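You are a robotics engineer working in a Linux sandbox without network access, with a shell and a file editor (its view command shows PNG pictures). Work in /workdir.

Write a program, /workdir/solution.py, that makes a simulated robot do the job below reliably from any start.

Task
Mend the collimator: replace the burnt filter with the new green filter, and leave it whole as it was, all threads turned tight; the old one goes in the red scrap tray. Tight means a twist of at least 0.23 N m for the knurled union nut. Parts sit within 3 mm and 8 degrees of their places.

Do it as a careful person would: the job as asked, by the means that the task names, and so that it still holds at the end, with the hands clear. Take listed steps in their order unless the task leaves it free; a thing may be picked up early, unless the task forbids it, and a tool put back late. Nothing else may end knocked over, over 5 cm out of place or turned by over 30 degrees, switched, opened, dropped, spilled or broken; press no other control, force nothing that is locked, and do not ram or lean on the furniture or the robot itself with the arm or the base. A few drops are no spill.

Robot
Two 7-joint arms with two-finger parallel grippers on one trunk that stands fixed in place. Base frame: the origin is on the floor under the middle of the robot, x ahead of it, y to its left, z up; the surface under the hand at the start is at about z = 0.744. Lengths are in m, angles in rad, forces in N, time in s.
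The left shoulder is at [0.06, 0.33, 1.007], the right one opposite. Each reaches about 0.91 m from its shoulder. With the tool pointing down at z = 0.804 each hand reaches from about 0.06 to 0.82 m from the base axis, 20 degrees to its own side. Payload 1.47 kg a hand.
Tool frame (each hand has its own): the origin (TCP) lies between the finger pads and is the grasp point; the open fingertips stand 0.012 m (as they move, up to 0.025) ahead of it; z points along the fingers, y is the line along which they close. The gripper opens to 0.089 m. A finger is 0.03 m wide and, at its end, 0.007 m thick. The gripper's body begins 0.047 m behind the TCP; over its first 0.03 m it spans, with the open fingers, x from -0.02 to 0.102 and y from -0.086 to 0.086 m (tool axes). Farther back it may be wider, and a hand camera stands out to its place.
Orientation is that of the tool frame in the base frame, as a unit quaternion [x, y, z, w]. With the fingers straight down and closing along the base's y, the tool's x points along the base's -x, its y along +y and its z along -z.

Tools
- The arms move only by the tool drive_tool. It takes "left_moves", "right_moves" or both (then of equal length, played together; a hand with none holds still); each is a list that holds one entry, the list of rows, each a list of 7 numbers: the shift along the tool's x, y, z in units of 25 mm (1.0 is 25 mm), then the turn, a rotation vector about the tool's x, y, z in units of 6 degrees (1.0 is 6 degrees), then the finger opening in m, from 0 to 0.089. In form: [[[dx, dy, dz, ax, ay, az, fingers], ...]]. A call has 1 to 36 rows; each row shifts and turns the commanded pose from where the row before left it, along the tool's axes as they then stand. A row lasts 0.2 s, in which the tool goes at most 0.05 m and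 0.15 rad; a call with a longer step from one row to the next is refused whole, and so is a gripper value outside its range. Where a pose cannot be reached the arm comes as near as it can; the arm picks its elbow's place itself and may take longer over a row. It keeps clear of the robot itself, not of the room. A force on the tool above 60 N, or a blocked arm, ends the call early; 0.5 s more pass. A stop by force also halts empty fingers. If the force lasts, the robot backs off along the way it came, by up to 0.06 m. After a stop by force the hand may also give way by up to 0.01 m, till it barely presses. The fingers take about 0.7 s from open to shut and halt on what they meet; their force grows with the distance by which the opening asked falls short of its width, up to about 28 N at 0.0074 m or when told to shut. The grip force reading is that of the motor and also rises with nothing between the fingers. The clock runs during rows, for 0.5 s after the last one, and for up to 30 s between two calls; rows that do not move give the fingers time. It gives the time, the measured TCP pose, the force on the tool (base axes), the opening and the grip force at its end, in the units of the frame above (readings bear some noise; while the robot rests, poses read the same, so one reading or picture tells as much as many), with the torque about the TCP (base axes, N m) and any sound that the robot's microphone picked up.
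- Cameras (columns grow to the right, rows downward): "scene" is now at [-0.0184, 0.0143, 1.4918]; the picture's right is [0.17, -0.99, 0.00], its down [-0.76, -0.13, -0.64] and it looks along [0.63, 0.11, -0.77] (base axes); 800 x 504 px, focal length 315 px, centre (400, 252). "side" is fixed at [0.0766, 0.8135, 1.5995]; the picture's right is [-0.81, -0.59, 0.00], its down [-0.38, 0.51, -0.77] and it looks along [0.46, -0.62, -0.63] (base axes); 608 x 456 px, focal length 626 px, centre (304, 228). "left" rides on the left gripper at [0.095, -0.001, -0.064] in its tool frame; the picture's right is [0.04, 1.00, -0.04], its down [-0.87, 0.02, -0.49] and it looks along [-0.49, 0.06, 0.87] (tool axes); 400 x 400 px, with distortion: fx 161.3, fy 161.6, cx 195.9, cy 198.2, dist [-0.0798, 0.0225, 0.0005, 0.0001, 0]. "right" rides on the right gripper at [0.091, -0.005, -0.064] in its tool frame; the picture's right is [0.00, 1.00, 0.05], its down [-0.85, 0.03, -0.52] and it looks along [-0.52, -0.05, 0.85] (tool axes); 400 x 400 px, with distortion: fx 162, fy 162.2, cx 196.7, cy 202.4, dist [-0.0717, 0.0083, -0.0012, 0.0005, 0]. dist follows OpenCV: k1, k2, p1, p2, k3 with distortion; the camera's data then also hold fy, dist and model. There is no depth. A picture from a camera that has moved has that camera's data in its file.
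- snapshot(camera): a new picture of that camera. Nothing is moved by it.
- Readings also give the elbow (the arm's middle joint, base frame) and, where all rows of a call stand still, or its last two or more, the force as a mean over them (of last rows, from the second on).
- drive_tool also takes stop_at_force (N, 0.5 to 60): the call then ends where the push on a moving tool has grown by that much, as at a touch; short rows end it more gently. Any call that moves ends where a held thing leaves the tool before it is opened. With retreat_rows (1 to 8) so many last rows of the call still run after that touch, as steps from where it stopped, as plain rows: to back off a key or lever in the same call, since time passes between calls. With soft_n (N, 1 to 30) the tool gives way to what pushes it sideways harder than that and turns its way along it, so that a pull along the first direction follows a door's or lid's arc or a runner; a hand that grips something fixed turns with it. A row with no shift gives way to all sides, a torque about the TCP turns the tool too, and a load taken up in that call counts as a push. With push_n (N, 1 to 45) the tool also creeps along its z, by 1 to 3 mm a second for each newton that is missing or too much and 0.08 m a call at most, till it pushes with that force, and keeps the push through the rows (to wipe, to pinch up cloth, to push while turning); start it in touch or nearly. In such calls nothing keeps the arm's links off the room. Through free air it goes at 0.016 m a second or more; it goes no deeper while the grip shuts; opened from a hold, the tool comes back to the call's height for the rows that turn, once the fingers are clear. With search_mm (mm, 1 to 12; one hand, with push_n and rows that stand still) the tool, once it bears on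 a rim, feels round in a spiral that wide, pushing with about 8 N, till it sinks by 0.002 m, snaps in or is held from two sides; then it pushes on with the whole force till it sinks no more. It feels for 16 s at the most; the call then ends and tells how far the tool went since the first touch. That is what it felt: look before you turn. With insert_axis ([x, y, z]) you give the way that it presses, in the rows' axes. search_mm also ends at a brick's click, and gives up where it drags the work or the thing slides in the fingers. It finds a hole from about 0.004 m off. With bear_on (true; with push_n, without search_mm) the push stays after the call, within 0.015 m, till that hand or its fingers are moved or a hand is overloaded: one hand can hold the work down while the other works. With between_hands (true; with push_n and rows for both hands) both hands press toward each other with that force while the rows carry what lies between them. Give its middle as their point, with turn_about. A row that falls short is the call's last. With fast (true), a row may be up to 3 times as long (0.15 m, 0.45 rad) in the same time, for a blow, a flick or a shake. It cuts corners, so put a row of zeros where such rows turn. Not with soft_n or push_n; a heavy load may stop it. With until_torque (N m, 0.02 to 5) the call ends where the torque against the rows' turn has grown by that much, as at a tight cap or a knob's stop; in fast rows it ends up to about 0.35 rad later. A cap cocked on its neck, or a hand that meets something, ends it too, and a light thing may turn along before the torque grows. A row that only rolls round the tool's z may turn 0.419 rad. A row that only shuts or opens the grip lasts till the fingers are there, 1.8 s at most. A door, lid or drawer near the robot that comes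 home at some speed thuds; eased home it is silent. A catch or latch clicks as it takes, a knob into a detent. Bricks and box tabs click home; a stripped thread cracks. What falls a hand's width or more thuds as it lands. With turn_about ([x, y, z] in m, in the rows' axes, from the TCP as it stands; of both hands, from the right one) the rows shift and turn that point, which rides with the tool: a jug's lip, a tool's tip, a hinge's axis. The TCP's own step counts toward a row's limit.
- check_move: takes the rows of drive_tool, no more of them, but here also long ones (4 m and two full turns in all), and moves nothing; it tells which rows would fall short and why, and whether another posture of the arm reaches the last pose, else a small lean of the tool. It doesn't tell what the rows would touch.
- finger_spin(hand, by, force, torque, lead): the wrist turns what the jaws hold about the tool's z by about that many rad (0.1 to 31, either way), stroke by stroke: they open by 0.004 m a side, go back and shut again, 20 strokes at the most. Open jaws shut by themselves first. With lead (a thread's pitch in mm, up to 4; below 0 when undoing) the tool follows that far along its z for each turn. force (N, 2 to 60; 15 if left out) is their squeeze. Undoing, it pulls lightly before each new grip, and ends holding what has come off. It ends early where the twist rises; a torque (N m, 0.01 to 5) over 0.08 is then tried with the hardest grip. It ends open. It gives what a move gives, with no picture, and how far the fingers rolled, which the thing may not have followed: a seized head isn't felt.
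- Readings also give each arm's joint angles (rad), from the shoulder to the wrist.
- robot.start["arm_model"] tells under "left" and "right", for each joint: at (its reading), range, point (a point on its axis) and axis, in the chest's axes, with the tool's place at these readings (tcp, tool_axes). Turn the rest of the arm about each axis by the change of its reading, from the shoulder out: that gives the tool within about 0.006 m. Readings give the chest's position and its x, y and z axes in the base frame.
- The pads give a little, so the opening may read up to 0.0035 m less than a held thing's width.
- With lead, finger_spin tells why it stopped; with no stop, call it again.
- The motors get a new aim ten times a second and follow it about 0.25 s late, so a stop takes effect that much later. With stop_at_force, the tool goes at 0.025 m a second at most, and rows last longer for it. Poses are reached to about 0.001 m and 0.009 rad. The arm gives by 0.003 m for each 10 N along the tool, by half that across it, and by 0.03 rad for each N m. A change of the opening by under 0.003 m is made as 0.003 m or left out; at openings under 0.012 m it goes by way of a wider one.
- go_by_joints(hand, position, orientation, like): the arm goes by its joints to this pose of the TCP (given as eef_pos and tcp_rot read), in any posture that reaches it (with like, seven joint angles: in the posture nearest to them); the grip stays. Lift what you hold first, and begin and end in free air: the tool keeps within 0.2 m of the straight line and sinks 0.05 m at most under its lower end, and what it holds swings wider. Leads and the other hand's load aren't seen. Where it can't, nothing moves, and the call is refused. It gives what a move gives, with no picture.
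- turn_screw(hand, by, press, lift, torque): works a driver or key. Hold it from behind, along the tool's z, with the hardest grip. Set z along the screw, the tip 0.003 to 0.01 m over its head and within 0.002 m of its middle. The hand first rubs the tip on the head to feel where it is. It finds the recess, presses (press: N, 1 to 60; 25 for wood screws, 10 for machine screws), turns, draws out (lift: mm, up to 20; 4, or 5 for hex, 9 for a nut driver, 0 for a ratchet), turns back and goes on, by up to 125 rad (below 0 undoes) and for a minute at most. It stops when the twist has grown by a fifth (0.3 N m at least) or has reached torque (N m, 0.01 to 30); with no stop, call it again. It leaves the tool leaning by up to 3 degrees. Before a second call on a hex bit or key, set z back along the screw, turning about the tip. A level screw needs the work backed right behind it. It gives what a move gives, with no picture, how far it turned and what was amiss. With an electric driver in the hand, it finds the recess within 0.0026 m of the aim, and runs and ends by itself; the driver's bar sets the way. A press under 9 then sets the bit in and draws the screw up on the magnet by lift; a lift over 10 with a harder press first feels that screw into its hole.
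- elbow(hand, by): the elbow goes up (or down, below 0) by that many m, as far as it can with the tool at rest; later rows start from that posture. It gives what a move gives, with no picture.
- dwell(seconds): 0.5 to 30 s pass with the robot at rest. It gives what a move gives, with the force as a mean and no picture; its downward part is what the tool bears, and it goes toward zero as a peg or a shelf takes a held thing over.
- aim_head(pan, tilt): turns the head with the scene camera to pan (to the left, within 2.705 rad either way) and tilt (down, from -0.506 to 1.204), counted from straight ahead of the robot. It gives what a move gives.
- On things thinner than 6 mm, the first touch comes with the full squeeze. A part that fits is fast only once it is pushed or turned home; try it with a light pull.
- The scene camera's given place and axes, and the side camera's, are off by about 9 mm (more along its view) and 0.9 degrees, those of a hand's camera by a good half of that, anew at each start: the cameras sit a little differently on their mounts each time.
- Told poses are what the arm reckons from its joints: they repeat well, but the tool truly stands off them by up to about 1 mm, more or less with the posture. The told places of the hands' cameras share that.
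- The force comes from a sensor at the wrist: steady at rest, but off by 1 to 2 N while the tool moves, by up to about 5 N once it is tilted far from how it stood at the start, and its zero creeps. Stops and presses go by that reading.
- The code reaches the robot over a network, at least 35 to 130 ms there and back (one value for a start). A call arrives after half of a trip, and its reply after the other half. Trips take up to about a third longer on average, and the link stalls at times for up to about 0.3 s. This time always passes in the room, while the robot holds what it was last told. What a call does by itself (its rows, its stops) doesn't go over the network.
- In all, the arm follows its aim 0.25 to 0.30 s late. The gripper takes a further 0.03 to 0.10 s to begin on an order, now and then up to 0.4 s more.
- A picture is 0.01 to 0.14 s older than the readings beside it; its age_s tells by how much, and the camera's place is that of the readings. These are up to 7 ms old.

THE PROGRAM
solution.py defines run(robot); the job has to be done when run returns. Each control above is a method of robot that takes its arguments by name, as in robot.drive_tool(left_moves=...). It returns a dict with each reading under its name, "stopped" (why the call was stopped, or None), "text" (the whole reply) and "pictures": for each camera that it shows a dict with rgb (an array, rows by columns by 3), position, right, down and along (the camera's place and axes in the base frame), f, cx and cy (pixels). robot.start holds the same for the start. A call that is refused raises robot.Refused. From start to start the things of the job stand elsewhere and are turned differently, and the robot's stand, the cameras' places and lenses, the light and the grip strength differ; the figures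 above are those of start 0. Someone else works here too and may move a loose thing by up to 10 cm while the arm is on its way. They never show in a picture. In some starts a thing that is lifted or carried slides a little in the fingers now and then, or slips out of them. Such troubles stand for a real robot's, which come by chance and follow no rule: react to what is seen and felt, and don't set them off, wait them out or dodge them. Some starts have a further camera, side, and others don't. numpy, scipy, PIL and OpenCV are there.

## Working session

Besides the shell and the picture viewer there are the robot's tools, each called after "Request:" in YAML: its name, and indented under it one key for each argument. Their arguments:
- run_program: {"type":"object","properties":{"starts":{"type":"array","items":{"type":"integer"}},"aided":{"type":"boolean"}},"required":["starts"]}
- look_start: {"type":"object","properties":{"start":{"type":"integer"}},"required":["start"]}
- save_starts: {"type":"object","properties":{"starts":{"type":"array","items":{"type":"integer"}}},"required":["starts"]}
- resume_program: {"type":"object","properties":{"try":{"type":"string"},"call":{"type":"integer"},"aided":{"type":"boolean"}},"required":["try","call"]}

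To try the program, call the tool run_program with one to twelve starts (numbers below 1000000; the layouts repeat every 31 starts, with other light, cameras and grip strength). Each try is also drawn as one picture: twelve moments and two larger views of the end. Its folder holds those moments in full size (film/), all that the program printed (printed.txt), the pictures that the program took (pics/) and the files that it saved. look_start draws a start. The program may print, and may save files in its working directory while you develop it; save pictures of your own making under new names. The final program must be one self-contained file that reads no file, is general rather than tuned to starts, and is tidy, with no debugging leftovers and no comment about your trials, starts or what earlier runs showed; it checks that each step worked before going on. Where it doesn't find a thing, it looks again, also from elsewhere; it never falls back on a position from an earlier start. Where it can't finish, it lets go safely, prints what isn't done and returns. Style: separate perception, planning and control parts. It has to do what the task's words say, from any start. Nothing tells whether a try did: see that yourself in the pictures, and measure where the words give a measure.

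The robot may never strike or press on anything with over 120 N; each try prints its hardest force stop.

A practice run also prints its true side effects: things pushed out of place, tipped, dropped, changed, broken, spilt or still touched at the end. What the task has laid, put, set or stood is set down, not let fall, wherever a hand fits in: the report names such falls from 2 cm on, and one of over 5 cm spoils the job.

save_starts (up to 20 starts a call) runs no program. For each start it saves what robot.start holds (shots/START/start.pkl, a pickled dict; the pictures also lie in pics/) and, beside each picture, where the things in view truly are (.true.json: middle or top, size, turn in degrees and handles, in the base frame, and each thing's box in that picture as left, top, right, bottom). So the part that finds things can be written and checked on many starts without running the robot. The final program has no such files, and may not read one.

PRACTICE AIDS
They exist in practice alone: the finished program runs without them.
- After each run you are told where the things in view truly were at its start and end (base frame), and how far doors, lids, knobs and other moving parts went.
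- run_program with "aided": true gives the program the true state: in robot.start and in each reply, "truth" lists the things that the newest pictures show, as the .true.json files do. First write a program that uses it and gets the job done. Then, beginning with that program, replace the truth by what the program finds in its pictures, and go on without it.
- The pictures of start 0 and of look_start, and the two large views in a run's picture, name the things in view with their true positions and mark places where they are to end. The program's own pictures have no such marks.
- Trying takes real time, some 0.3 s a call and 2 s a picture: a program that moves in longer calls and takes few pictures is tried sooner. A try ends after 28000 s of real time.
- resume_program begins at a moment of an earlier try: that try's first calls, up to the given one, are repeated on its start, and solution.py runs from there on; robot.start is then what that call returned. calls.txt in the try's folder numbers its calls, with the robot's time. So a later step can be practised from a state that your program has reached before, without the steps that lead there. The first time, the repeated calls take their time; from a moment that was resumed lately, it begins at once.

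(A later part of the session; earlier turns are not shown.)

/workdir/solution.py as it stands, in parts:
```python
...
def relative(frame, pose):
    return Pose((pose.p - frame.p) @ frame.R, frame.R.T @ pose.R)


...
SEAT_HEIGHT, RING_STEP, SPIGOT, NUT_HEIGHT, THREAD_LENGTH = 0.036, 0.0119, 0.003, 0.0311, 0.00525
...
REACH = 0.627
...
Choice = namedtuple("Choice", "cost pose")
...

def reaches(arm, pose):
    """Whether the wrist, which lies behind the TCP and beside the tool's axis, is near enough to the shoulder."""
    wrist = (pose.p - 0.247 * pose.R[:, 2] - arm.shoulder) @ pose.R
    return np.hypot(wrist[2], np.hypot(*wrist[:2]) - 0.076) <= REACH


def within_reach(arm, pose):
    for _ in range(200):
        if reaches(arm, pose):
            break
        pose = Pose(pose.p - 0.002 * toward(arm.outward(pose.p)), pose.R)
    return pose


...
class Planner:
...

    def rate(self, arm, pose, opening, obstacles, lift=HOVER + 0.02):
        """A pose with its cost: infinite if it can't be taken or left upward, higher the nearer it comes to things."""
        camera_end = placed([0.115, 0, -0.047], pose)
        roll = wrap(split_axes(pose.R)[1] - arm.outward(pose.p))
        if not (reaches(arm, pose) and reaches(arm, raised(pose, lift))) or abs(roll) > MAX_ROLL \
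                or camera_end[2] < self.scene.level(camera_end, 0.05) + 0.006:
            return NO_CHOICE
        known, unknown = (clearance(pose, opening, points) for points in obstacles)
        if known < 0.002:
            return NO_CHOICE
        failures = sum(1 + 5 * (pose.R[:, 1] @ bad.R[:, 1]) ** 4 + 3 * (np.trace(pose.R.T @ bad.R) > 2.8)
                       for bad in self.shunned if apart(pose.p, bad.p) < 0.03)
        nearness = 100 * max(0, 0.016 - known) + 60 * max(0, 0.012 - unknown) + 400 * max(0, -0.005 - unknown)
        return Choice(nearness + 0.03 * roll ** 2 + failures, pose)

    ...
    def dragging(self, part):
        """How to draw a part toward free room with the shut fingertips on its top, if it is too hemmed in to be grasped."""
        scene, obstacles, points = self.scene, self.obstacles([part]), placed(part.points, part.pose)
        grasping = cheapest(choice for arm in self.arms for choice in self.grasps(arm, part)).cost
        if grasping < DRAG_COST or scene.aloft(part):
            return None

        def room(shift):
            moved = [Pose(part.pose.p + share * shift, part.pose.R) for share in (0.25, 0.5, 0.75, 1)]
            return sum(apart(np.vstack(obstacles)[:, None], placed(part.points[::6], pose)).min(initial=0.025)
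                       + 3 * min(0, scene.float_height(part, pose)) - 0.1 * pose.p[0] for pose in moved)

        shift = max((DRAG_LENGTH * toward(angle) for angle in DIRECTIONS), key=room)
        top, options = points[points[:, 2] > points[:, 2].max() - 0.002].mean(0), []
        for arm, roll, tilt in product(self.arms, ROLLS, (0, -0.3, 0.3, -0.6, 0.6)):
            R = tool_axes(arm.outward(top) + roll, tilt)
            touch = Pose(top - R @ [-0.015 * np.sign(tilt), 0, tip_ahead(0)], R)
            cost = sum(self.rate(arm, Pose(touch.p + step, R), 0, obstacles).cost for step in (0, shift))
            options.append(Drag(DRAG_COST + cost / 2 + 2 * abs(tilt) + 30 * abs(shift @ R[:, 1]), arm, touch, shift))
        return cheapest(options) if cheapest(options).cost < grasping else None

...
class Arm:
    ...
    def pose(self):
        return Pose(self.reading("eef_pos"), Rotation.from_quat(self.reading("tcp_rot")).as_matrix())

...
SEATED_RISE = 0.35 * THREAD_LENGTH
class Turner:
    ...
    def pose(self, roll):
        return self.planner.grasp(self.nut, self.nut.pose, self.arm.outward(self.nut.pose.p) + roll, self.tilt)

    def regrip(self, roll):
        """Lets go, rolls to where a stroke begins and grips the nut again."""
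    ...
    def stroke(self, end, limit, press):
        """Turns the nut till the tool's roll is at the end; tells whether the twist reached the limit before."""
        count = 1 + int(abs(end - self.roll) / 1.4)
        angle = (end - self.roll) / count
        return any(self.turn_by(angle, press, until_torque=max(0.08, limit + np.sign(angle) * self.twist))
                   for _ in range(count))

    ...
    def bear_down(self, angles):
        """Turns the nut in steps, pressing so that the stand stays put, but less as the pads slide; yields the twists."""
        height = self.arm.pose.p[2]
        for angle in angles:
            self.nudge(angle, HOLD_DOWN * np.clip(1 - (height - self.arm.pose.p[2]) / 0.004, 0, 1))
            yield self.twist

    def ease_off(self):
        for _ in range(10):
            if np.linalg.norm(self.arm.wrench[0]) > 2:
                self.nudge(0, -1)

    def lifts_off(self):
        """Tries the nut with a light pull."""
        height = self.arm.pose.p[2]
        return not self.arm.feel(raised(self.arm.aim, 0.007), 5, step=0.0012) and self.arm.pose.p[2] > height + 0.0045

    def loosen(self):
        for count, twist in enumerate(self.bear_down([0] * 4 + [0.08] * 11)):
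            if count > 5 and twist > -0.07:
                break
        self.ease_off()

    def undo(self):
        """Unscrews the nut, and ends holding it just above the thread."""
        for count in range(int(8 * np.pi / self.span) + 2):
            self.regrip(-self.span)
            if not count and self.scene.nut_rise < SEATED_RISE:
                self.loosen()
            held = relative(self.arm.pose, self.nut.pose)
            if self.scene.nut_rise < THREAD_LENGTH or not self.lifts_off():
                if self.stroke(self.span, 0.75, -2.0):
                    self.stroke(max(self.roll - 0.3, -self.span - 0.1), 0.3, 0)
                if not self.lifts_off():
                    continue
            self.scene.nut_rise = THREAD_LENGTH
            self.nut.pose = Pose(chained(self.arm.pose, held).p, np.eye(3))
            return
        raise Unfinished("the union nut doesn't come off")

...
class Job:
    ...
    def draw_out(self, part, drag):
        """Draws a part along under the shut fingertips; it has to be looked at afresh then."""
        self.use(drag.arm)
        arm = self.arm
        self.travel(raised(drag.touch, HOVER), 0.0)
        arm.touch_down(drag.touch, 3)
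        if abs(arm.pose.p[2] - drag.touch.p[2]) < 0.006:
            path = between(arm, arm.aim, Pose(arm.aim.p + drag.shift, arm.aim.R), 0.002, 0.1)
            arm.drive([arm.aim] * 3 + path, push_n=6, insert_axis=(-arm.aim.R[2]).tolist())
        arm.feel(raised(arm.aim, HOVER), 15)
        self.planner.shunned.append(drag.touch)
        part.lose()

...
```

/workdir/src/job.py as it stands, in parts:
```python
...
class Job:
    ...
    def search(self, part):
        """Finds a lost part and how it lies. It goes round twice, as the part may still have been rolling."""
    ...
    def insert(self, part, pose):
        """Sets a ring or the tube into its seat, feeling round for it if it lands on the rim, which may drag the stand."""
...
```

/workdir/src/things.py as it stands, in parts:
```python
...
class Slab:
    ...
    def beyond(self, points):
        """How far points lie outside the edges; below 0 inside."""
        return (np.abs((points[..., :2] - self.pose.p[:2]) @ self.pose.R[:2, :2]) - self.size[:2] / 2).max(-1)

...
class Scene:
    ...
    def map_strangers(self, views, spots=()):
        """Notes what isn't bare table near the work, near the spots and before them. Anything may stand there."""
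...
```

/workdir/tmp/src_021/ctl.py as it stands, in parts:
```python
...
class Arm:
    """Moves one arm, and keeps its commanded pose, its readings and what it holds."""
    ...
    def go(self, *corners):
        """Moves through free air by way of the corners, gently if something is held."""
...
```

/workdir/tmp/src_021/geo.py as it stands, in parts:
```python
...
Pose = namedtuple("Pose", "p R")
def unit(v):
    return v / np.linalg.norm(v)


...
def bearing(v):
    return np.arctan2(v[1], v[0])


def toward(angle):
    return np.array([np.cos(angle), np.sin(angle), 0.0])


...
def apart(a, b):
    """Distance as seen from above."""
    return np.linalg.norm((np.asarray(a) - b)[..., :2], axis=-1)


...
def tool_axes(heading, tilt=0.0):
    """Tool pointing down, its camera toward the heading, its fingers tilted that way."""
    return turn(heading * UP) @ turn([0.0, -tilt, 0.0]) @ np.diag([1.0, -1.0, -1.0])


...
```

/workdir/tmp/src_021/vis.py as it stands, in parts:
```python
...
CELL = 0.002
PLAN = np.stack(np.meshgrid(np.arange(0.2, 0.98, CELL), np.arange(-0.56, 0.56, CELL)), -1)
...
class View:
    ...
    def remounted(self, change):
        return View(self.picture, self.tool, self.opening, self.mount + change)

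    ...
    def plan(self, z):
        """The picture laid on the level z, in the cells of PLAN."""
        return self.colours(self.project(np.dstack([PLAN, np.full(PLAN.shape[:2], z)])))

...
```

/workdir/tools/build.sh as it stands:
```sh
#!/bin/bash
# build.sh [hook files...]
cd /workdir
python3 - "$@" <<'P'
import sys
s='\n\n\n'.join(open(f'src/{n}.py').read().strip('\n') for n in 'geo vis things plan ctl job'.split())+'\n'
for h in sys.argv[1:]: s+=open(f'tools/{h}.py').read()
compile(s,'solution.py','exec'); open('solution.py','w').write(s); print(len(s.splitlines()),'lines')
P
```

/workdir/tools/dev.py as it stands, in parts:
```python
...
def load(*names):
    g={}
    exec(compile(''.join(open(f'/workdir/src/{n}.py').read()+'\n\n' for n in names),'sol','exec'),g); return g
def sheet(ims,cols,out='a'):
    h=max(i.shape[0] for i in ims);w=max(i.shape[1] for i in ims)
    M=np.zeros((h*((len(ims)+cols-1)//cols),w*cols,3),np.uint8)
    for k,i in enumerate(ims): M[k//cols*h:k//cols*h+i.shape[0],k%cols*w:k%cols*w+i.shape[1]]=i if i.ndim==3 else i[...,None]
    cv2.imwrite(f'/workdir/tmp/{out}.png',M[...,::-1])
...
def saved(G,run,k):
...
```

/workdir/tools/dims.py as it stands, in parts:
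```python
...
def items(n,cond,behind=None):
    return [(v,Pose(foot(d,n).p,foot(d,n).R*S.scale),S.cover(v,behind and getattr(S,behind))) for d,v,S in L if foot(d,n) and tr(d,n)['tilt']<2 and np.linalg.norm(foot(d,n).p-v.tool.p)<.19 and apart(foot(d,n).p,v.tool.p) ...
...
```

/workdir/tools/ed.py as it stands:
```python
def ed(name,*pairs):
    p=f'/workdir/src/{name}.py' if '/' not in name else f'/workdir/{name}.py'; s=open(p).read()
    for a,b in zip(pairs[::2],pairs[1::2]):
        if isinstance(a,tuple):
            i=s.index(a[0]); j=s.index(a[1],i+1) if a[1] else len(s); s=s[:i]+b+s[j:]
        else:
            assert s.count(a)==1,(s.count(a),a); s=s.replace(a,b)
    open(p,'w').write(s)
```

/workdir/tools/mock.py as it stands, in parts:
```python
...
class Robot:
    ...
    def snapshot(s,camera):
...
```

View /workdir/tmp/a.png

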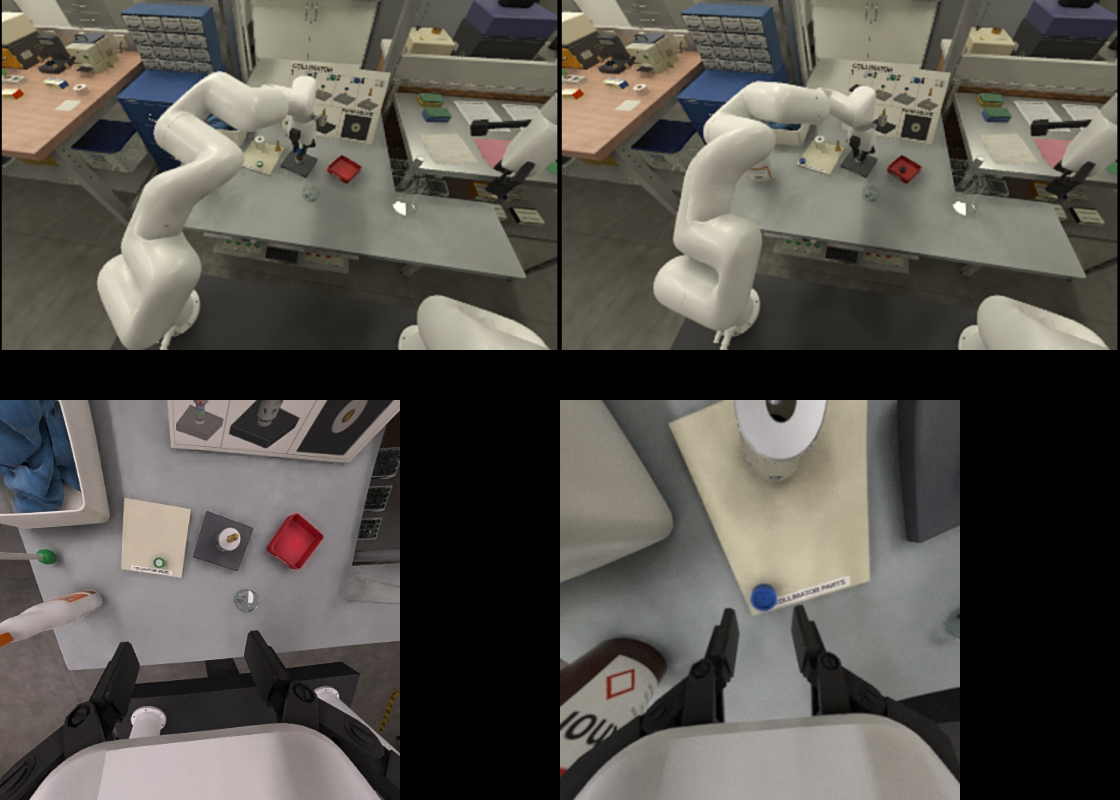

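```bash
cd /workdir; cat > tools/exp_look.py <<'E'


def run(robot):
    print(robot.start["stopped"], robot.start["left_elbow"], robot.start["left_joint angles"], list(robot.start["pictures"]))
    robot.aim_head(pan=0.55, tilt=0.7)
    ims = [robot.snapshot(camera="scene")["pictures"]["scene"]["rgb"], robot.snapshot(camera="left")["pictures"]["left"]["rgb"]]
    try: ims.append(robot.snapshot(camera="side")["pictures"]["side"]["rgb"])
    except Exception as e: print('no side')
    arm = Arm(robot, "right")
    arm.go(Pose(np.array([0.5, -0.1, 1.0]), tool_axes(1.4, 1.6)))
    ims.append(robot.snapshot(camera="right")["pictures"]["right"]["rgb"])
    for k, im in enumerate(ims): cv2.imwrite(f"m{k}.png", np.asarray(im, np.uint8)[..., ::-1])
E
tools/build.sh exp_look; python3 - <<'E'
import pickle,numpy as np
np.set_printoptions(precision=3,suppress=True)
s=pickle.load(open('/workdir/shots/0/start.pkl','rb'))
for k,v in s['arm_model']['left'].items(): print(k,np.array(v).tolist())
E
```

```text
1836 lines
at [1.13307, -0.40335, -0.65677, 2.19772, -0.2515, 1.27723, -2.55185]
range [[-3.05433, 3.05433], [-2.02458, 2.05949], [-3.05433, 3.05433], [-0.05236, 3.15905], [-3.05433, 3.05433], [-1.65806, 3.10669], [-3.05433, 3.05433]]
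point [[0.06, 0.33, 0.0], [0.06, 0.33, 0.0], [0.0112, 0.4342, 0.2695], [0.0565, 0.4131, 0.2858], [0.3577, 0.2346, 0.2591], [0.3577, 0.2346, 0.2591], [0.4209, 0.1921, 0.1622]]
axis [[0.0, 0.0, -1.0], [0.9057, 0.4239, 0.0], [0.1664, -0.3555, -0.9198], [0.4792, 0.8444, -0.2397], [-0.7955, 0.5332, 0.2878], [0.5564, 0.8309, -0.0013], [-0.0006, 0.002, 1.0]]
slides [False, False, False, False, False, False, False]
tcp [0.421, 0.1918, 0.0124]
tool_axes [[-1.0, 0.0002, -0.0006], [0.0002, 1.0, -0.002], [0.0006, -0.002, -1.0]]
```

Request:
resume_program:
  try: "024_start130"
  call: 254

```text
start 130: the program ran to its end; ended at 418 s after 6 calls; force stops 0; side effects: the hand isn't clear of tube pinhole; picture: runs/025_start130/film.png
truly, at the start (base frame, m): collimator service stand middle [0.651, 0.048, 0.768], turned -111.0 degrees; green filter middle [0.614, 0.208, 0.764], turned -34.0 degrees; brass collimator tube middle [0.651, 0.048, 0.839], turned -111.0 degrees; knurled union nut middle [0.651, 0.048, 0.803], turned -111.0 degrees; red scrap tray top [0.639, -0.138, 0.752], turned 54.0 degrees; bench cleaner spray middle [0.528, 0.428, 0.883], turned 99.0 degrees; crystallising dish middle [0.497, -0.012, 0.763], turned -64.0 degrees; conical flask middle [0.499, -0.351, 0.821], turned 102.0 degrees; service board middle [0.67, 0.215, 0.752], turned -103.0 degrees; red scrap tray middle [0.639, -0.138, 0.763], turned -126.0 degrees
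truly, at the end (base frame, m): collimator service stand middle [0.651, 0.047, 0.768], turned -111.0 degrees; green filter middle [0.65, 0.047, 0.792], turned -80.0 degrees; blue pinhole disc middle [0.622, 0.284, 0.764], turned -120.0 degrees; brass collimator tube middle [0.715, 0.149, 0.787], turned -179.0 degrees; knurled union nut middle [0.726, 0.229, 0.779], turned 64.0 degrees; burnt filter middle [0.636, -0.133, 0.76], turned -65.0 degrees; red scrap tray top [0.639, -0.138, 0.752], turned 54.0 degrees; service board middle [0.67, 0.215, 0.752], turned -103.0 degrees; bench cleaner spray middle [0.528, 0.429, 0.883], turned 98.0 degrees; long-stemmed green ball middle [0.651, 0.481, 0.804], turned 90.0 degrees; crystallising dish middle [0.497, -0.012, 0.763], turned -64.0 degrees; laundry basket middle [0.859, 0.424, 0.793], turned 179.0 degrees; red scrap tray middle [0.639, -0.138, 0.763], turned -126.0 degrees; blue lab t-shirt middle [0.881, 0.432, 0.796], its own corners (two of the hem, then the upper outer ends) [[0.874, 0.526, 0.756], [0.9, 0.421, 0.754], [0.753, 0.513, 0.764], [0.942, 0.5, 0.753]], the middle of its top edge [0.848, 0.321, 0.757], 12% lying open; conical flask middle [0.499, -0.351, 0.821], turned 102.0 degrees; white sample mailer right inner wall middle [0.418, 0.189, 0.54], turned to -0.0 degrees (shut 90.0, open 0.0)
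truly, parts that move: white sample mailer right inner wall turns from 90 (shut) to 0 (open) degrees: -0 at the start, -0 to -0 on the way, -0 at the end
stopped in row 1 (left hand): the arm was blocked (forearm on something outside); the commanded pose is now the measured one [0.2561, 0.353, 1.23] [-0.201, 0.555, 0.316, 1.838, -0.258, 0.749, -0.429] []
```

```bash
cd /workdir; ls runs/025_start130/*.png; python3 - <<'E'
import sys; sys.path.insert(0,'/workdir/tools')
from dev import *
ims=[cv2.imread(f)[...,::-1] for f in sorted(glob.glob('runs/025_start130/m?.png'))]
ims[0]=ims[0][20:440,180:620]; del ims[1]
sheet(ims,3)
E
```

```text
runs/025_start130/film.png
runs/025_start130/m0.png
runs/025_start130/m1.png
runs/025_start130/m2.png
runs/025_start130/m3.png
```

View /workdir/tmp/a.png

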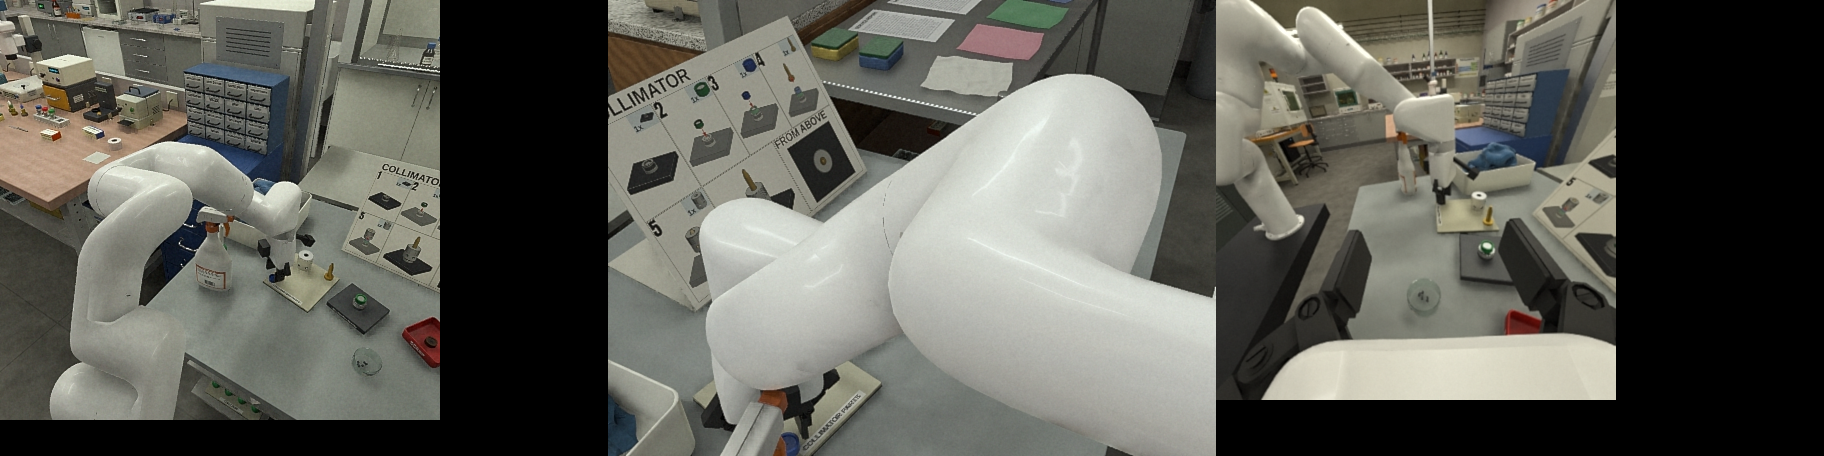

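```bash
cd /workdir; export OMP_NUM_THREADS=1; cat > tools/t_wrist.py <<'E'
import sys,re; sys.path.insert(0,'/workdir/tools')
from dev import *
G=load('geo','vis','things'); globals().update({k:v for k,v in G.items() if k[0]!='_'})
M=pickle.load(open('/workdir/shots/0/start.pkl','rb'))['arm_model']
rows=[];H={}
for run in sorted(sum([glob.glob('/workdir/runs/'+g) for g in sys.argv[1:]],[])):
    r=run.split('/')[-1]; T={}
    try:
        for k in range(1,12): d,v,S=saved(G,r,k); T.update(d['truth'])
    except Exception as e: continue
    tall={n:t for n,t in T.items() if 'foot_top_z' in t and abs(t['foot_top_z'][0]-S.table)<.02 and t['foot_top_z'][1]-S.table>.12 and not re.search('leaflet|basket|shirt',n)}
    P=[]
    for m in re.finditer(r'^D\d+ t\d+ (.) (\S+) n\d+ p \[(.*?)\].*? roll (\S+) tilt (\S+)',open(run+'/log.txt').read(),re.M):
        p=np.array(m[3].split(),float)/1e3; sh=np.array([.06,.33 if m[1]=='l' else -.33,1.007]); o=bearing(p-sh); R=tool_axes(o+float(m[4]),float(m[5]))
        b=p-.247*R[:,2]; u=sh-b; u=unit(u-R[:,2]*(u@R[:,2])); w=b+.076*u; side=toward(bearing(w-sh)+np.pi/2)*(1 if m[1]=='l' else -1)
        P.append((w+.055*side,m[2]))
    for n,t in tall.items():
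        c=np.array(t['centre']); top=t['foot_top_z'][1]; H.setdefault(n,[]).append((top-S.table,min(s.beyond(c) for s in S.slabs),abs(c[1])))
        near=[(apart(w,c),w[2]-.045-top,who) for w,who in P if w[2]-.045<top+.01]
        if near and min(near)[0]<.17: print(r,n,'dist %.3f dz %.3f %s'%min(near))
for n,h in H.items(): h=np.array(h); print(n,len(h),'height',h[:,0].max().round(3),'least from slabs',np.sort(h[:,1])[:4].round(3),'least |y|',h[:,2].min())
E
python3 tools/t_wrist.py '01[0-9]*' '021*' '024*'; ls shots | wc -l
```

```text
012_start11 solvent bottle dist 0.100 dz 0.004 go<travel<look_round<search<survey
012_start2 solvent bottle dist 0.106 dz -0.054 go<travel<bring_over
012_start3 solvent bottle dist 0.158 dz -0.109 go<travel<bring_over
012_start6 bench cleaner spray dist 0.088 dz -0.014 feel<reach_round
015_start27 bench cleaner spray dist 0.120 dz 0.003 go<travel<look_round<search
017_start27 bench cleaner spray dist 0.120 dz 0.003 go<travel<look_round<search
021_start118 conical flask dist 0.099 dz -0.014 feel<reach_round
021_start120 bench cleaner spray dist 0.148 dz -0.009 go<set_down
024_start130 bench cleaner spray dist 0.083 dz -0.020 reach_round
conical flask 17 height 0.147 least from slabs [0.14 0.14 0.15 0.15] least |y| 0.351
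bench cleaner spray 9 height 0.272 least from slabs [0.1  0.1  0.17 0.18] least |y| 0.387
lab bottle 8 height 0.144 least from slabs [0.11 0.11 0.17 0.17] least |y| 0.236
solvent bottle 9 height 0.212 least from slabs [0.1  0.1  0.15 0.15] least |y| 0.357
wash bottle 3 height 0.211 least from slabs [0.12 0.12 0.19] least |y| 0.44
alumina grit tub 2 height 0.18 least from slabs [0.24 0.24] least |y| 0.477
41
```

```bash
cd /workdir; export OMP_NUM_THREADS=1; cat > tools/t_bare.py <<'E'
import sys,re; sys.path.insert(0,'/workdir/tools')
from dev import *
G=load('geo','vis','things'); globals().update({k:v for k,v in G.items() if k[0]!='_'}); ims=[]
for r in sys.argv[1:]:
    ks=[int(k) for k in re.findall(r'V(\d+) call\d+ look_\w+<survey',open(f'/workdir/runs/{r}/log.txt').read())]
    D=[saved(G,r,k) for k in ks]; d,_,S=saved(G,r,ks[-1]+1); T={}
    for x in D: T.update(x[0]['truth'])
    m={x[0]['side']:x[0]['mount'] for x in D}
    V=[x[1].remounted(m[x[0]['side']]-x[1].mount) for x in D]; S.map_strangers(V)
    im=np.nan_to_num(np.where(PLAN[...,1:]>0,V[2].plan(S.table),V[0].plan(S.table))); im[~S.bare_table]*=[.8,.5,.5]; im=im.astype(np.uint8)
    for p in S.strangers: cv2.circle(im,tuple(((p-PLAN[0,0])/CELL).astype(int)),1,(0,0,255))
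    for p in getattr(S,'standing',[]): cv2.circle(im,tuple(((p-PLAN[0,0])/CELL).astype(int)),1,(255,255,0))
    for n,t in T.items():
        if 'foot_top_z' in t and t['foot_top_z'][1]-S.table>.13: cv2.circle(im,tuple(((t['centre'][:2]-PLAN[0,0])/CELL).astype(int)),5,(0,255,0),2)
    ims.append(np.ascontiguousarray(im.transpose(1,0,2)[::-1,::-1][60:]))
sheet(ims,2)
E
python3 tools/t_bare.py 024_start130 021_start120 024_start126 021_start118
```

```text
(no output)
```

View /workdir/tmp/a.png

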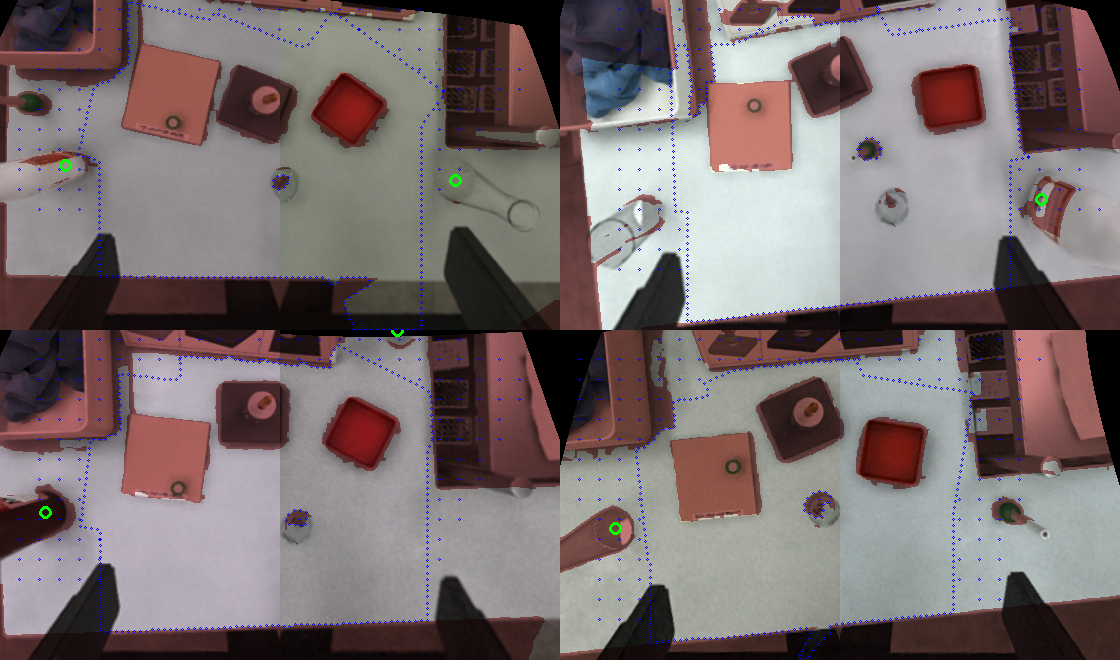

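```bash
cd /workdir; export OMP_NUM_THREADS=1 OPENBLAS_NUM_THREADS=1; cat tools/mock.py | head -70; tools/build.sh hook; cp solution.py tmp/sol_before_wrist.py; PYTHONPATH=tools python3 - <<'E'
from ed import ed
ed('plan',
('def reaches(arm, pose):','def within_reach'), '''def wrist_of(arm, pose):
    """The wrist lies behind the TCP and beside the tool's axis, toward the shoulder."""
    back = pose.p - 0.247 * pose.R[:, 2]
    return back + 0.076 * pose.R[:, :2] @ unit((arm.shoulder - back) @ pose.R[:, :2])


def reaches(arm, pose):
    return np.linalg.norm(wrist_of(arm, pose) - arm.shoulder) <= REACH


''',
'''    def rate(self, arm,''', '''    def straying(self, arm, pose):
        """How far the forearm's end, which bulges outward, gets low beside the slabs, where tall bottles may stand."""
        wrist = wrist_of(arm, pose)
        edge = max(arm.sense * slab.pose.p[1] + np.abs(slab.pose.R[1]) @ slab.size / 2 for slab in self.scene.slabs)
        return max(0, arm.sense * wrist[1] + 0.055 - edge) * (wrist[2] < self.scene.table + 0.33)

    def rate(self, arm,''',
'''Choice(nearness + 0.03 * roll ** 2 + failures, pose)''', '''Choice(nearness + 60 * self.straying(arm, pose) + 0.03 * roll ** 2 + failures, pose)''',
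'''        top, options = points[points[:, 2] > points[:, 2].max() - 0.002].mean(0), []
''', '''        top, options = points[points[:, 2] > points[:, 2].max() - 0.002].mean(0) - 0.006 * unit(shift), []
''')
ed('job',
'''        if abs(arm.pose.p[2] - drag.touch.p[2]) < 0.006:''', '''        if arm.pose.p[2] < drag.touch.p[2] + 0.006:''',
('    def loosen(self):','            self.scene.nut_rise = THREAD_LENGTH'), '''    def loosen(self):
        """Turns the nut back in small steps; tells whether it then runs freely."""
        free = any(count > 5 and twist > -0.07 for count, twist in enumerate(self.bear_down([0] * 4 + [0.08] * 11)))
        self.ease_off()
        return free

    def undo(self):
        """Unscrews the nut, and ends holding it just above the thread."""
        stiff = self.scene.nut_rise < SEATED_RISE
        for _ in range(int(8 * np.pi / self.span) + 8):
            self.regrip(-self.span)
            if stiff and not self.loosen():
                continue
            held = relative(self.arm.pose, self.nut.pose)
            if self.scene.nut_rise < THREAD_LENGTH or not self.lifts_off():
                stiff = self.stroke(self.span, 0.16, -2.0)
                if stiff or not self.lifts_off():
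                    continue
''')
E
tools/build.sh hook; grep -h "stroke<undo\|turn_by<stroke" runs/0{18,19,21,24}*/log.txt | grep "undo" | sed -E 's/.*Tz (\S+).*/\1/' | sort -g | uniq -c | paste -sd' ' | tr -s ' '; for r in runs/0{18,19,21,24}*; do grep "bear_down<loosen" $r/log.txt | wc -l; done | sort -n | uniq -c | paste -sd' ' | tr -s ' '
```

```text
"""toy robot for code/planner checks: mock.py layout[:event] ..."""
import sys,os,time; sys.path.insert(0,'/workdir/tools')
from dev import *
from lay import layout
G=load('geo','vis','things','plan'); globals().update({k:v for k,v in G.items() if k[0]!='_'})
class Robot:
    class Refused(Exception): pass
    def __init__(s,n,event=''):
        s.start=pickle.load(open(f'/workdir/shots/{n}/start.pkl','rb')); T=layout(n); s.rng=np.random.default_rng(n+len(event)); s.event=event.split(',')
        s.W=W=Scene(); st=T['collimator service stand']; W.table=st['foot_top_z'][0]; W.scale=st['size'][0]/.12
        for sl,k in zip(W.slabs,('collimator service stand','service board','red scrap tray')):
            sl.pose=Pose(at_level(T[k]['centre'],W.table),turn(np.radians(T[k]['yaw'])*UP)); sl.size=np.array(T[k]['size'])
        W.plate.size=np.array([.12,.11,.018])*W.scale
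        for p in W.parts: p.resize(W.scale)
        W.restack(); g=T['green filter']; c=np.array(g['centre']); d=(c-W.board.pose.p)@W.board.pose.R/W.board.size; k=np.argmax(abs(d[:2])); out=W.board.pose.R[:,k]*np.sign(d[k])
        a=np.radians(g['tilt']); R=turn(swing_to(np.cos(a)*UP+np.sin(a)*out)); W.new.pose=Pose(c-R[:,2]*W.new.height/2,R)
        if a<.05: s.settle(W.new)
        s.P={h:Pose(np.array(s.start[h+'_eef_pos']),Rotation.from_quat(s.start[h+'_tcp_rot']).as_matrix()) for h in('left','right')}
        s.cam={}
        for h in s.P:
            pc=s.start['pictures'][h]; s.cam[h]=relative(s.P[h],Pose(np.array(pc['position']),np.column_stack([pc[k] for k in('right','down','along')])))
        s.sh={'left':np.array([.06,.33,1.007]),'right':np.array([.06,-.33,1.007])}
        s.rho={h:s.start[h+'_joint angles'][6]*np.sign(s.sh[h][1]) for h in s.P}
        s.w={h:.089 for h in s.P}; s.held={h:None for h in s.P}; s.thread=0.; s.clock=0; s.mount=s.rng.normal(size=6)*([.003]*3+[.004]*3); s.mingap=1; s.carry=0
    def settle(s,p):
        W=s.W; l=lean_of(p.pose); m=p.middle
        if l<.1 and apart(p.pose.p,W.plate.pose.p)<.003:
            if p not in W.stack: W.stack.append(p)
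            p.pose=Pose(W.seat(p)+UP*(p is W.nut)*s.thread*.0015/6.283,np.eye(3)); return
        lim=.4 if p is W.tube else .75 if p is W.nut else 1.05
        ax=UP if l<lim else -UP if l>np.pi-lim and p is not W.tube else unit(toward(bearing(p.pose.R[:,2]))-UP*.178*(p is W.tube))
        R=turn(swing_to(ax)); q=m-ax*p.height/2; q[2]=W.level(m)-(p.points@R[2]).min(); p.pose=Pose(q,R)
    def drive_tool(s,left_moves=None,right_moves=None,fast=False,**o):
        h='left' if left_moves else 'right'; rows=np.array((left_moves or right_moves)[0]); W=s.W; stopped=None; tz=0
        for r in rows:
            d,a=np.linalg.norm(r[:3])*.025,np.radians(np.linalg.norm(r[3:6])*6); k=3 if fast else 1
            if d>.05*k or a>.15*k or not 0<=r[6]<=.089 or len(rows)>36: raise s.Refused(f'row {r}')
        for r in rows:
            P=chained(s.P[h],Pose(r[:3]*.025,turn(np.radians(r[3:6]*6)))); s.clock+=.2; H=s.held[h]
            wr=(P.p-.247*P.R[:,2]-s.sh[h])@P.R
            if np.hypot(wr[2],np.hypot(*wr[:2])-.076)>.64: print('  MOCK out of reach',P.p)
            if H and r[6]>0: s.settle(H[0]); H=s.held[h]=None
            if H:
                p,rel=H; new=chained(P,rel)
                if p is W.nut and p in W.stack:
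                    s.thread+=wrap(split_axes(P.R)[1]-split_axes(s.P[h].R)[1])
                    if s.thread>22.01: W.stack.remove(p); s.thread=22
                    elif 'stop_at_force' in o: stopped='force'; break
                    elif s.thread<0 and 'until_torque' in o: stopped='torque'
                elif new.p[2]<p.pose.p[2]-1e-5:
                    on=apart(new.p,W.plate.pose.p)<.004
                    lv=W.seat(p)[2]+.00525*(p is W.nut) if on else W.level(p.middle)
                    if placed(p.points,new)[:,2].min()<lv-.0005:
                        stopped='force'
                        if on and p is W.nut: W.stack.append(p)
                        break
                elif p in W.stack and new.p[2]>W.seat(p)[2]+.003: W.stack.remove(p)
                moved=apart(new.p,p.pose.p); p.pose=new
                if moved>.005 and s.event[0]=='drop' and s.event[1] in p.name and apart(new.p,W.plate.pose.p)>.09:
                    s.event=['']; p.pose=Pose(new.p+[-.04,0,0],turn(swing_to(unit(s.rng.normal(size=3)*[1,1,.7])))); s.settle(p); s.held[h]=None; stopped='left the tool'; print('  MOCK drop',p.name,p.middle,p.pose.R[:,2])
            elif r[6]==0 and s.w[h]>0.001:
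                for p in W.parts:
                    L=(placed(np.outer(np.linspace(.003,p.height,30),UP),p.pose)-P.p)@P.R
                    if ((abs(L[:,0])<.015)&(abs(L[:,1])<.006)&(L[:,2]<tip_ahead(p.gap(relative(P,p.pose))))&(L[:,2]>-.012)).any():
                        s.held[h]=(p,p.squeezed(relative(P,p.pose)))
            s.w[h]=s.held[h][0].gap(s.held[h][1]) if s.held[h] else r[6]; s.P[h]=P
            s.rho[h]+=wrap(split_axes(P.R)[1]-bearing(P.p-s.sh[h])-s.rho[h])
            if abs(s.rho[h])>3.1: print('  MOCK roll limit',h,s.rho[h],s.clock)
            if s.event[0]=='move':
                t=[t for t in W.parts+W.slabs if s.event[1] in t.name][0]
1882 lines
1892 lines
 1 -0.45 1 -0.08 1 -0.07 4 -0.06 15 -0.05 42 -0.04 78 -0.03 93 -0.02 93 -0.01 125 0.00 103 0.01 53 0.02 29 0.03 13 0.04 2 0.05 1 0.06
 3 7 5 9 18 10 6 11 2 12 1 13 1 15
```

```bash
cd /workdir; export OMP_NUM_THREADS=1 OPENBLAS_NUM_THREADS=1; sed -n 70,140p tools/mock.py | cut -c1-220 | tail -22; (timeout 560 python3 tools/mock.py 6 2 27 20 3 > tmp/m1.txt 2>&1 &  timeout 560 python3 tools/mock.py 25 11 23 0 22 > tmp/m2.txt 2>&1; wait); cat tmp/m1.txt tmp/m2.txt | cut -c1-260
```

```text
        v=View(dict(pic),s.P[camera],s.w[camera],s.mount); im=np.full((1600,1600,3),(125,128,125),np.uint8)
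        def draw(pts,pose,col): cv2.fillConvexPoly(im,np.round((v.hull(pts,pose)*4+1.5).clip(-3e4,3e4)).astype(np.int32),col)
        for sl,col in zip(W.slabs[::-1],((150,40,35),(195,182,155),(60,60,62))): draw(box((-.5,.5),(-.5,.5),(1,) if sl is W.board else (0,1))*sl.size,sl.pose,col)
        draw(BOSS*W.scale,W.plate.pose,(150,150,150)); col=dict(zip(W.parts,((40,105,45),(60,38,25),(50,65,135),(120,90,35),(95,95,95))))
        F=[(pc,f) for f in v.fingers() for pc in (FINGER,FINGER_RIB,KNUCKLE)]
        for p in sorted([p for p in W.parts if p not in W.stack and p.pose.p[2]<W.table+.03],key=lambda p:-np.linalg.norm(p.middle-v.p))+W.stack+[p for p in W.parts if p not in W.stack and p.pose.p[2]>=W.table+.03]:
            for pc in p.pieces: draw(pc,p.pose,col[p])
            if p is W.nut and (v.p-placed(p.height*UP,p.pose))@p.pose.R[:,2]>0:
                draw(lathe((21.9,45.4))*W.scale,p.pose,(170,170,170)); draw(lathe((7,45.4))*W.scale,p.pose,(50,50,50))
                if p in W.stack: draw(lathe((6,76.5),(6,106.8),(2.7,119.7))*W.scale,W.plate.pose,col[W.tube])
            elif p is W.new and (v.p-p.middle)@p.pose.R[:,2]>.02: draw(lathe((8,14))*W.scale,p.pose,(170,170,170))
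            elif p is W.nut and (v.p-p.pose.p)@p.pose.R[:,2]<0: draw(p.faces[1][0],p.pose,(170,170,170)); draw(p.faces[1][1],p.pose,(60,60,60))
        for pc,f in F: draw(pc,f,(22,22,22))
        draw(PALM,v.tool,(120,118,118))
        pic['rgb']=(cv2.GaussianBlur(cv2.resize(im,(400,400),interpolation=cv2.INTER_AREA),(0,0),.7)+s.rng.normal(size=(400,400,3))*2).clip(0,255).astype(np.uint8)
        return {'pictures':{camera:pic},'truth':[dict(name=p.name,centre=p.middle,tilt=round(np.degrees(lean_of(p.pose)))) for p in W.parts]+[dict(name=t.name,centre=t.pose.p,foot_top_z=[W.table],yaw=0) for t in W.slabs]
for a in sys.argv[1:]:
    n,_,ev=a.partition(':'); os.system('rm -rf /workdir/tmp/mock; mkdir -p /workdir/tmp/mock'); os.chdir('/workdir/tmp/mock'); t0=time.time()
    g={}; exec(compile(open('/workdir/solution.py').read(),'/workdir/solution.py','exec'),g); r=Robot(int(n),ev); g['run'](r); W=r.W
    log=open('log.txt').read().split('\n'); arms=''.join(l.split()[2]+l.split('tilt ')[1][:4].replace('-0.0','0').replace('0.00','0').replace('0.','.')+' ' for l in log if 'jaws<release' in l and 'take_hold' not in l)
    ok=W.stack==[W.new,W.disc,W.tube,W.nut] and r.thread<-.1 and W.tray.beyond(W.old.middle)<0
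    print(a,'OK' if ok else 'FAIL','clock %.0f cpu %.0f'%(r.clock,time.time()-t0),arms,flush=True)
Traceback (most recent call last):
  File "/workdir/tools/mock.py", line 102, in <module>
    log=open('log.txt').read().split('\n'); arms=''.join(l.split()[2]+l.split('tilt ')[1][:4].replace('-0.0','0').replace('0.00','0').replace('0.','.')+' ' for l in log if 'jaws<release' in l and 'take_hold' not in l)
        ~~~~^^^^^^^^^^^
FileNotFoundError: [Errno 2] No such file or directory: 'log.txt'
25 OK clock 362 cpu 12 l0 l0 l0 l0 l0 l0 l.34 l.17 l0 l.34 l0 l0 l0 l0 l0 l0 
11 OK clock 358 cpu 11 l0 l0 l0 l0 l0 l0 l0 l.17 l.17 l0 l0 l0 l0 l0 l0 l0 
23 OK clock 366 cpu 10 r0 r0 r0 r0 r0 r0 r.34 r0 r0 r.34 r0 r0 r0 r0 r0 r0 
0 OK clock 390 cpu 15 l0 l0 l0 l0 l0 l0 l.34 l0 l-.1 l0 l.34 l0 l0 l0 l0 l0 l0 
22 OK clock 364 cpu 11 l0 l0 l0 l0 l0 l0 l.34 l0 l.34 l.34 l0 l0 l0 l0 l0 l0 
```

```bash
cd /workdir; export OMP_NUM_THREADS=1 OPENBLAS_NUM_THREADS=1; timeout 570 python3 tools/mock.py 1 2 3 4 5 6 7 8 9 10 12 13 14 15 16 17 18 19 20 21 24 26 27 28 29 30 2>&1 | sed -E 's/([lr]0 ){5,}/.. /g; s/clock //' | cut -c1-200
```

```text
1 OK 413 cpu 13 .. r.34 l.34 l.30 l0 l.34 l.34 .. 
2 OK 389 cpu 11 l.17 l.17 l.17 l.17 l.17 l.17 l.17 l.17 l.34 l.30 l0 l.34 l.17 l.17 l.17 l.17 l.17 l.17 l.17 l.17 l.17 
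3 OK 410 cpu 11 l.17 l.17 l.17 l.17 l.17 l.17 l.17 l.17 l.34 r.17 l0 l.34 l.17 l.17 l.17 l.17 l.17 l.17 l.17 l.17 l.17 
4 OK 365 cpu 11 .. r.17 r0 r0 r.17 r0 r.17 .. 
5 OK 452 cpu 14 r.17 r.17 r.17 r.17 r.17 r.17 r.17 r.17 r.50 r0 r.30 l.34 l.34 l.34 l.34 l.34 l.34 l.34 l.34 l.34 l.34 l.34 l.34 l.34 l.34 l.34 l.34 l.34 l.34 
6 OK 365 cpu 11 .. l.34 l.17 l0 l.34 .. 
7 OK 362 cpu 11 .. l.34 l.34 l.34 l.34 .. 
8 OK 365 cpu 9 .. r.34 r.17 r0 r0 r.17 r.34 .. 
  MOCK roll limit left -3.1604023357357276 0.2
  MOCK roll limit left -3.1604023357357276 0.4
  MOCK roll limit left -3.1604023357357276 0.6000000000000001
9 OK 365 cpu 10 .. l.34 l0 l0 l.34 .. 
10 OK 364 cpu 9 .. r.17 r0 r0 r0 r0 r.17 .. 
12 OK 397 cpu 10 r.17 r.17 r.17 r.17 r.17 r.17 r.17 r0 r.34 r0 r0 r.34 r0 r.17 r.17 r.17 r.17 r.17 r.17 r.17 
  MOCK roll limit right 3.127197360996243 4.8
  MOCK roll limit right 3.127197360996243 5.0
13 OK 427 cpu 11 r.17 r.17 r.17 r.17 r.17 r.17 r.17 r.34 l.34 l.17 l.17 l.34 l.34 l.17 l.17 l.17 l.17 l.17 l.17 l.17 l.17 l.17 l.17 l.17 l.17 
14 OK 424 cpu 11 .. r.34 l.17 r0 r.34 l.17 l.17 l.17 l.17 l.17 l.17 l.17 l.17 l.17 l.17 l.17 l.17 l.17 l.17 
15 OK 456 cpu 13 r.17 r.17 r.17 r.17 r.17 r.17 r.17 r.17 r.17 r.17 r.17 r.47 l.34 l.34 l.34 l.34 l.34 l.34 l.34 l.34 l.34 l.34 l.34 l.34 l.34 l.34 l.34 l.34 l.34 l.34 
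16 OK 395 cpu 14 .. l.30 .. 
17 OK 410 cpu 12 l.17 l.17 l.17 l.17 l.17 l.17 l.17 l.17 l0 l.45 l0 l0 l.17 l.17 l.17 l.17 l.17 l.17 l.17 l.17 l.17 
18 OK 399 cpu 11 l.17 l.17 l.17 l.17 l.17 l.17 l.17 l.17 l.17 l.34 l.30 l.17 l.34 l.17 l.17 l.17 l.17 l.17 l.17 l.17 l.17 l.17 l.17 
19 OK 403 cpu 10 l.17 l.17 l.17 l.17 l.17 l.17 l.17 l.17 l.17 l.17 l.17 l.17 l.17 l.17 l.17 l.17 l.17 l.17 l.17 l.17 l.17 l.17 l.17 l.17 l.17 l.17 
20 OK 358 cpu 9 .. 
21 OK 397 cpu 10 l.17 l.17 l.17 l.17 l.17 l.17 l.17 l.17 l.17 l.17 l.34 l.17 l.17 l.17 l.17 l.17 l.17 l.17 l.17 l.17 l.17 l.17 l.17 
24 OK 395 cpu 10 .. r.34 l0 r0 r.34 l0 l.34 .. 
26 OK 355 cpu 10 .. l.17 .. 
27 OK 436 cpu 10 l.17 l.17 l.17 l.17 l.17 l.17 l.17 l.17 l.17 l.17 l.17 l.34 l.34 r.17 r.34 l.34 l.34 l.17 l.17 l.17 l.17 l.17 l.17 l.17 l.17 l.17 l.17 l.17 
28 OK 409 cpu 11 l.17 l.17 l.17 l.17 l.17 l.17 l.17 l.17 l0 r.17 l0 l0 l.17 l.17 l.17 l.17 l.17 l.17 l.17 l.17 
29 OK 365 cpu 12 .. r.50 r0 r0 r.34 r0 r.50 .. 
30 OK 381 cpu 12 .. r.34 r.17 l0 l.34 l0 l.17 l.17 l.17 l.17 l.17 
```

```bash
cd /workdir; PYTHONPATH=tools python3 - <<'E'
from ed import ed
ed('plan','+ 0.055 - edge','+ 0.045 - edge','60 * self.straying','80 * self.straying')
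E
tools/build.sh hook; python3 -c "print([155+k for k in (6,2,27,29,24,30,1,13,5,3,14,8)], 155%31)"
```

```text
1892 lines
[161, 157, 182, 184, 179, 185, 156, 168, 160, 158, 169, 163] 0
```

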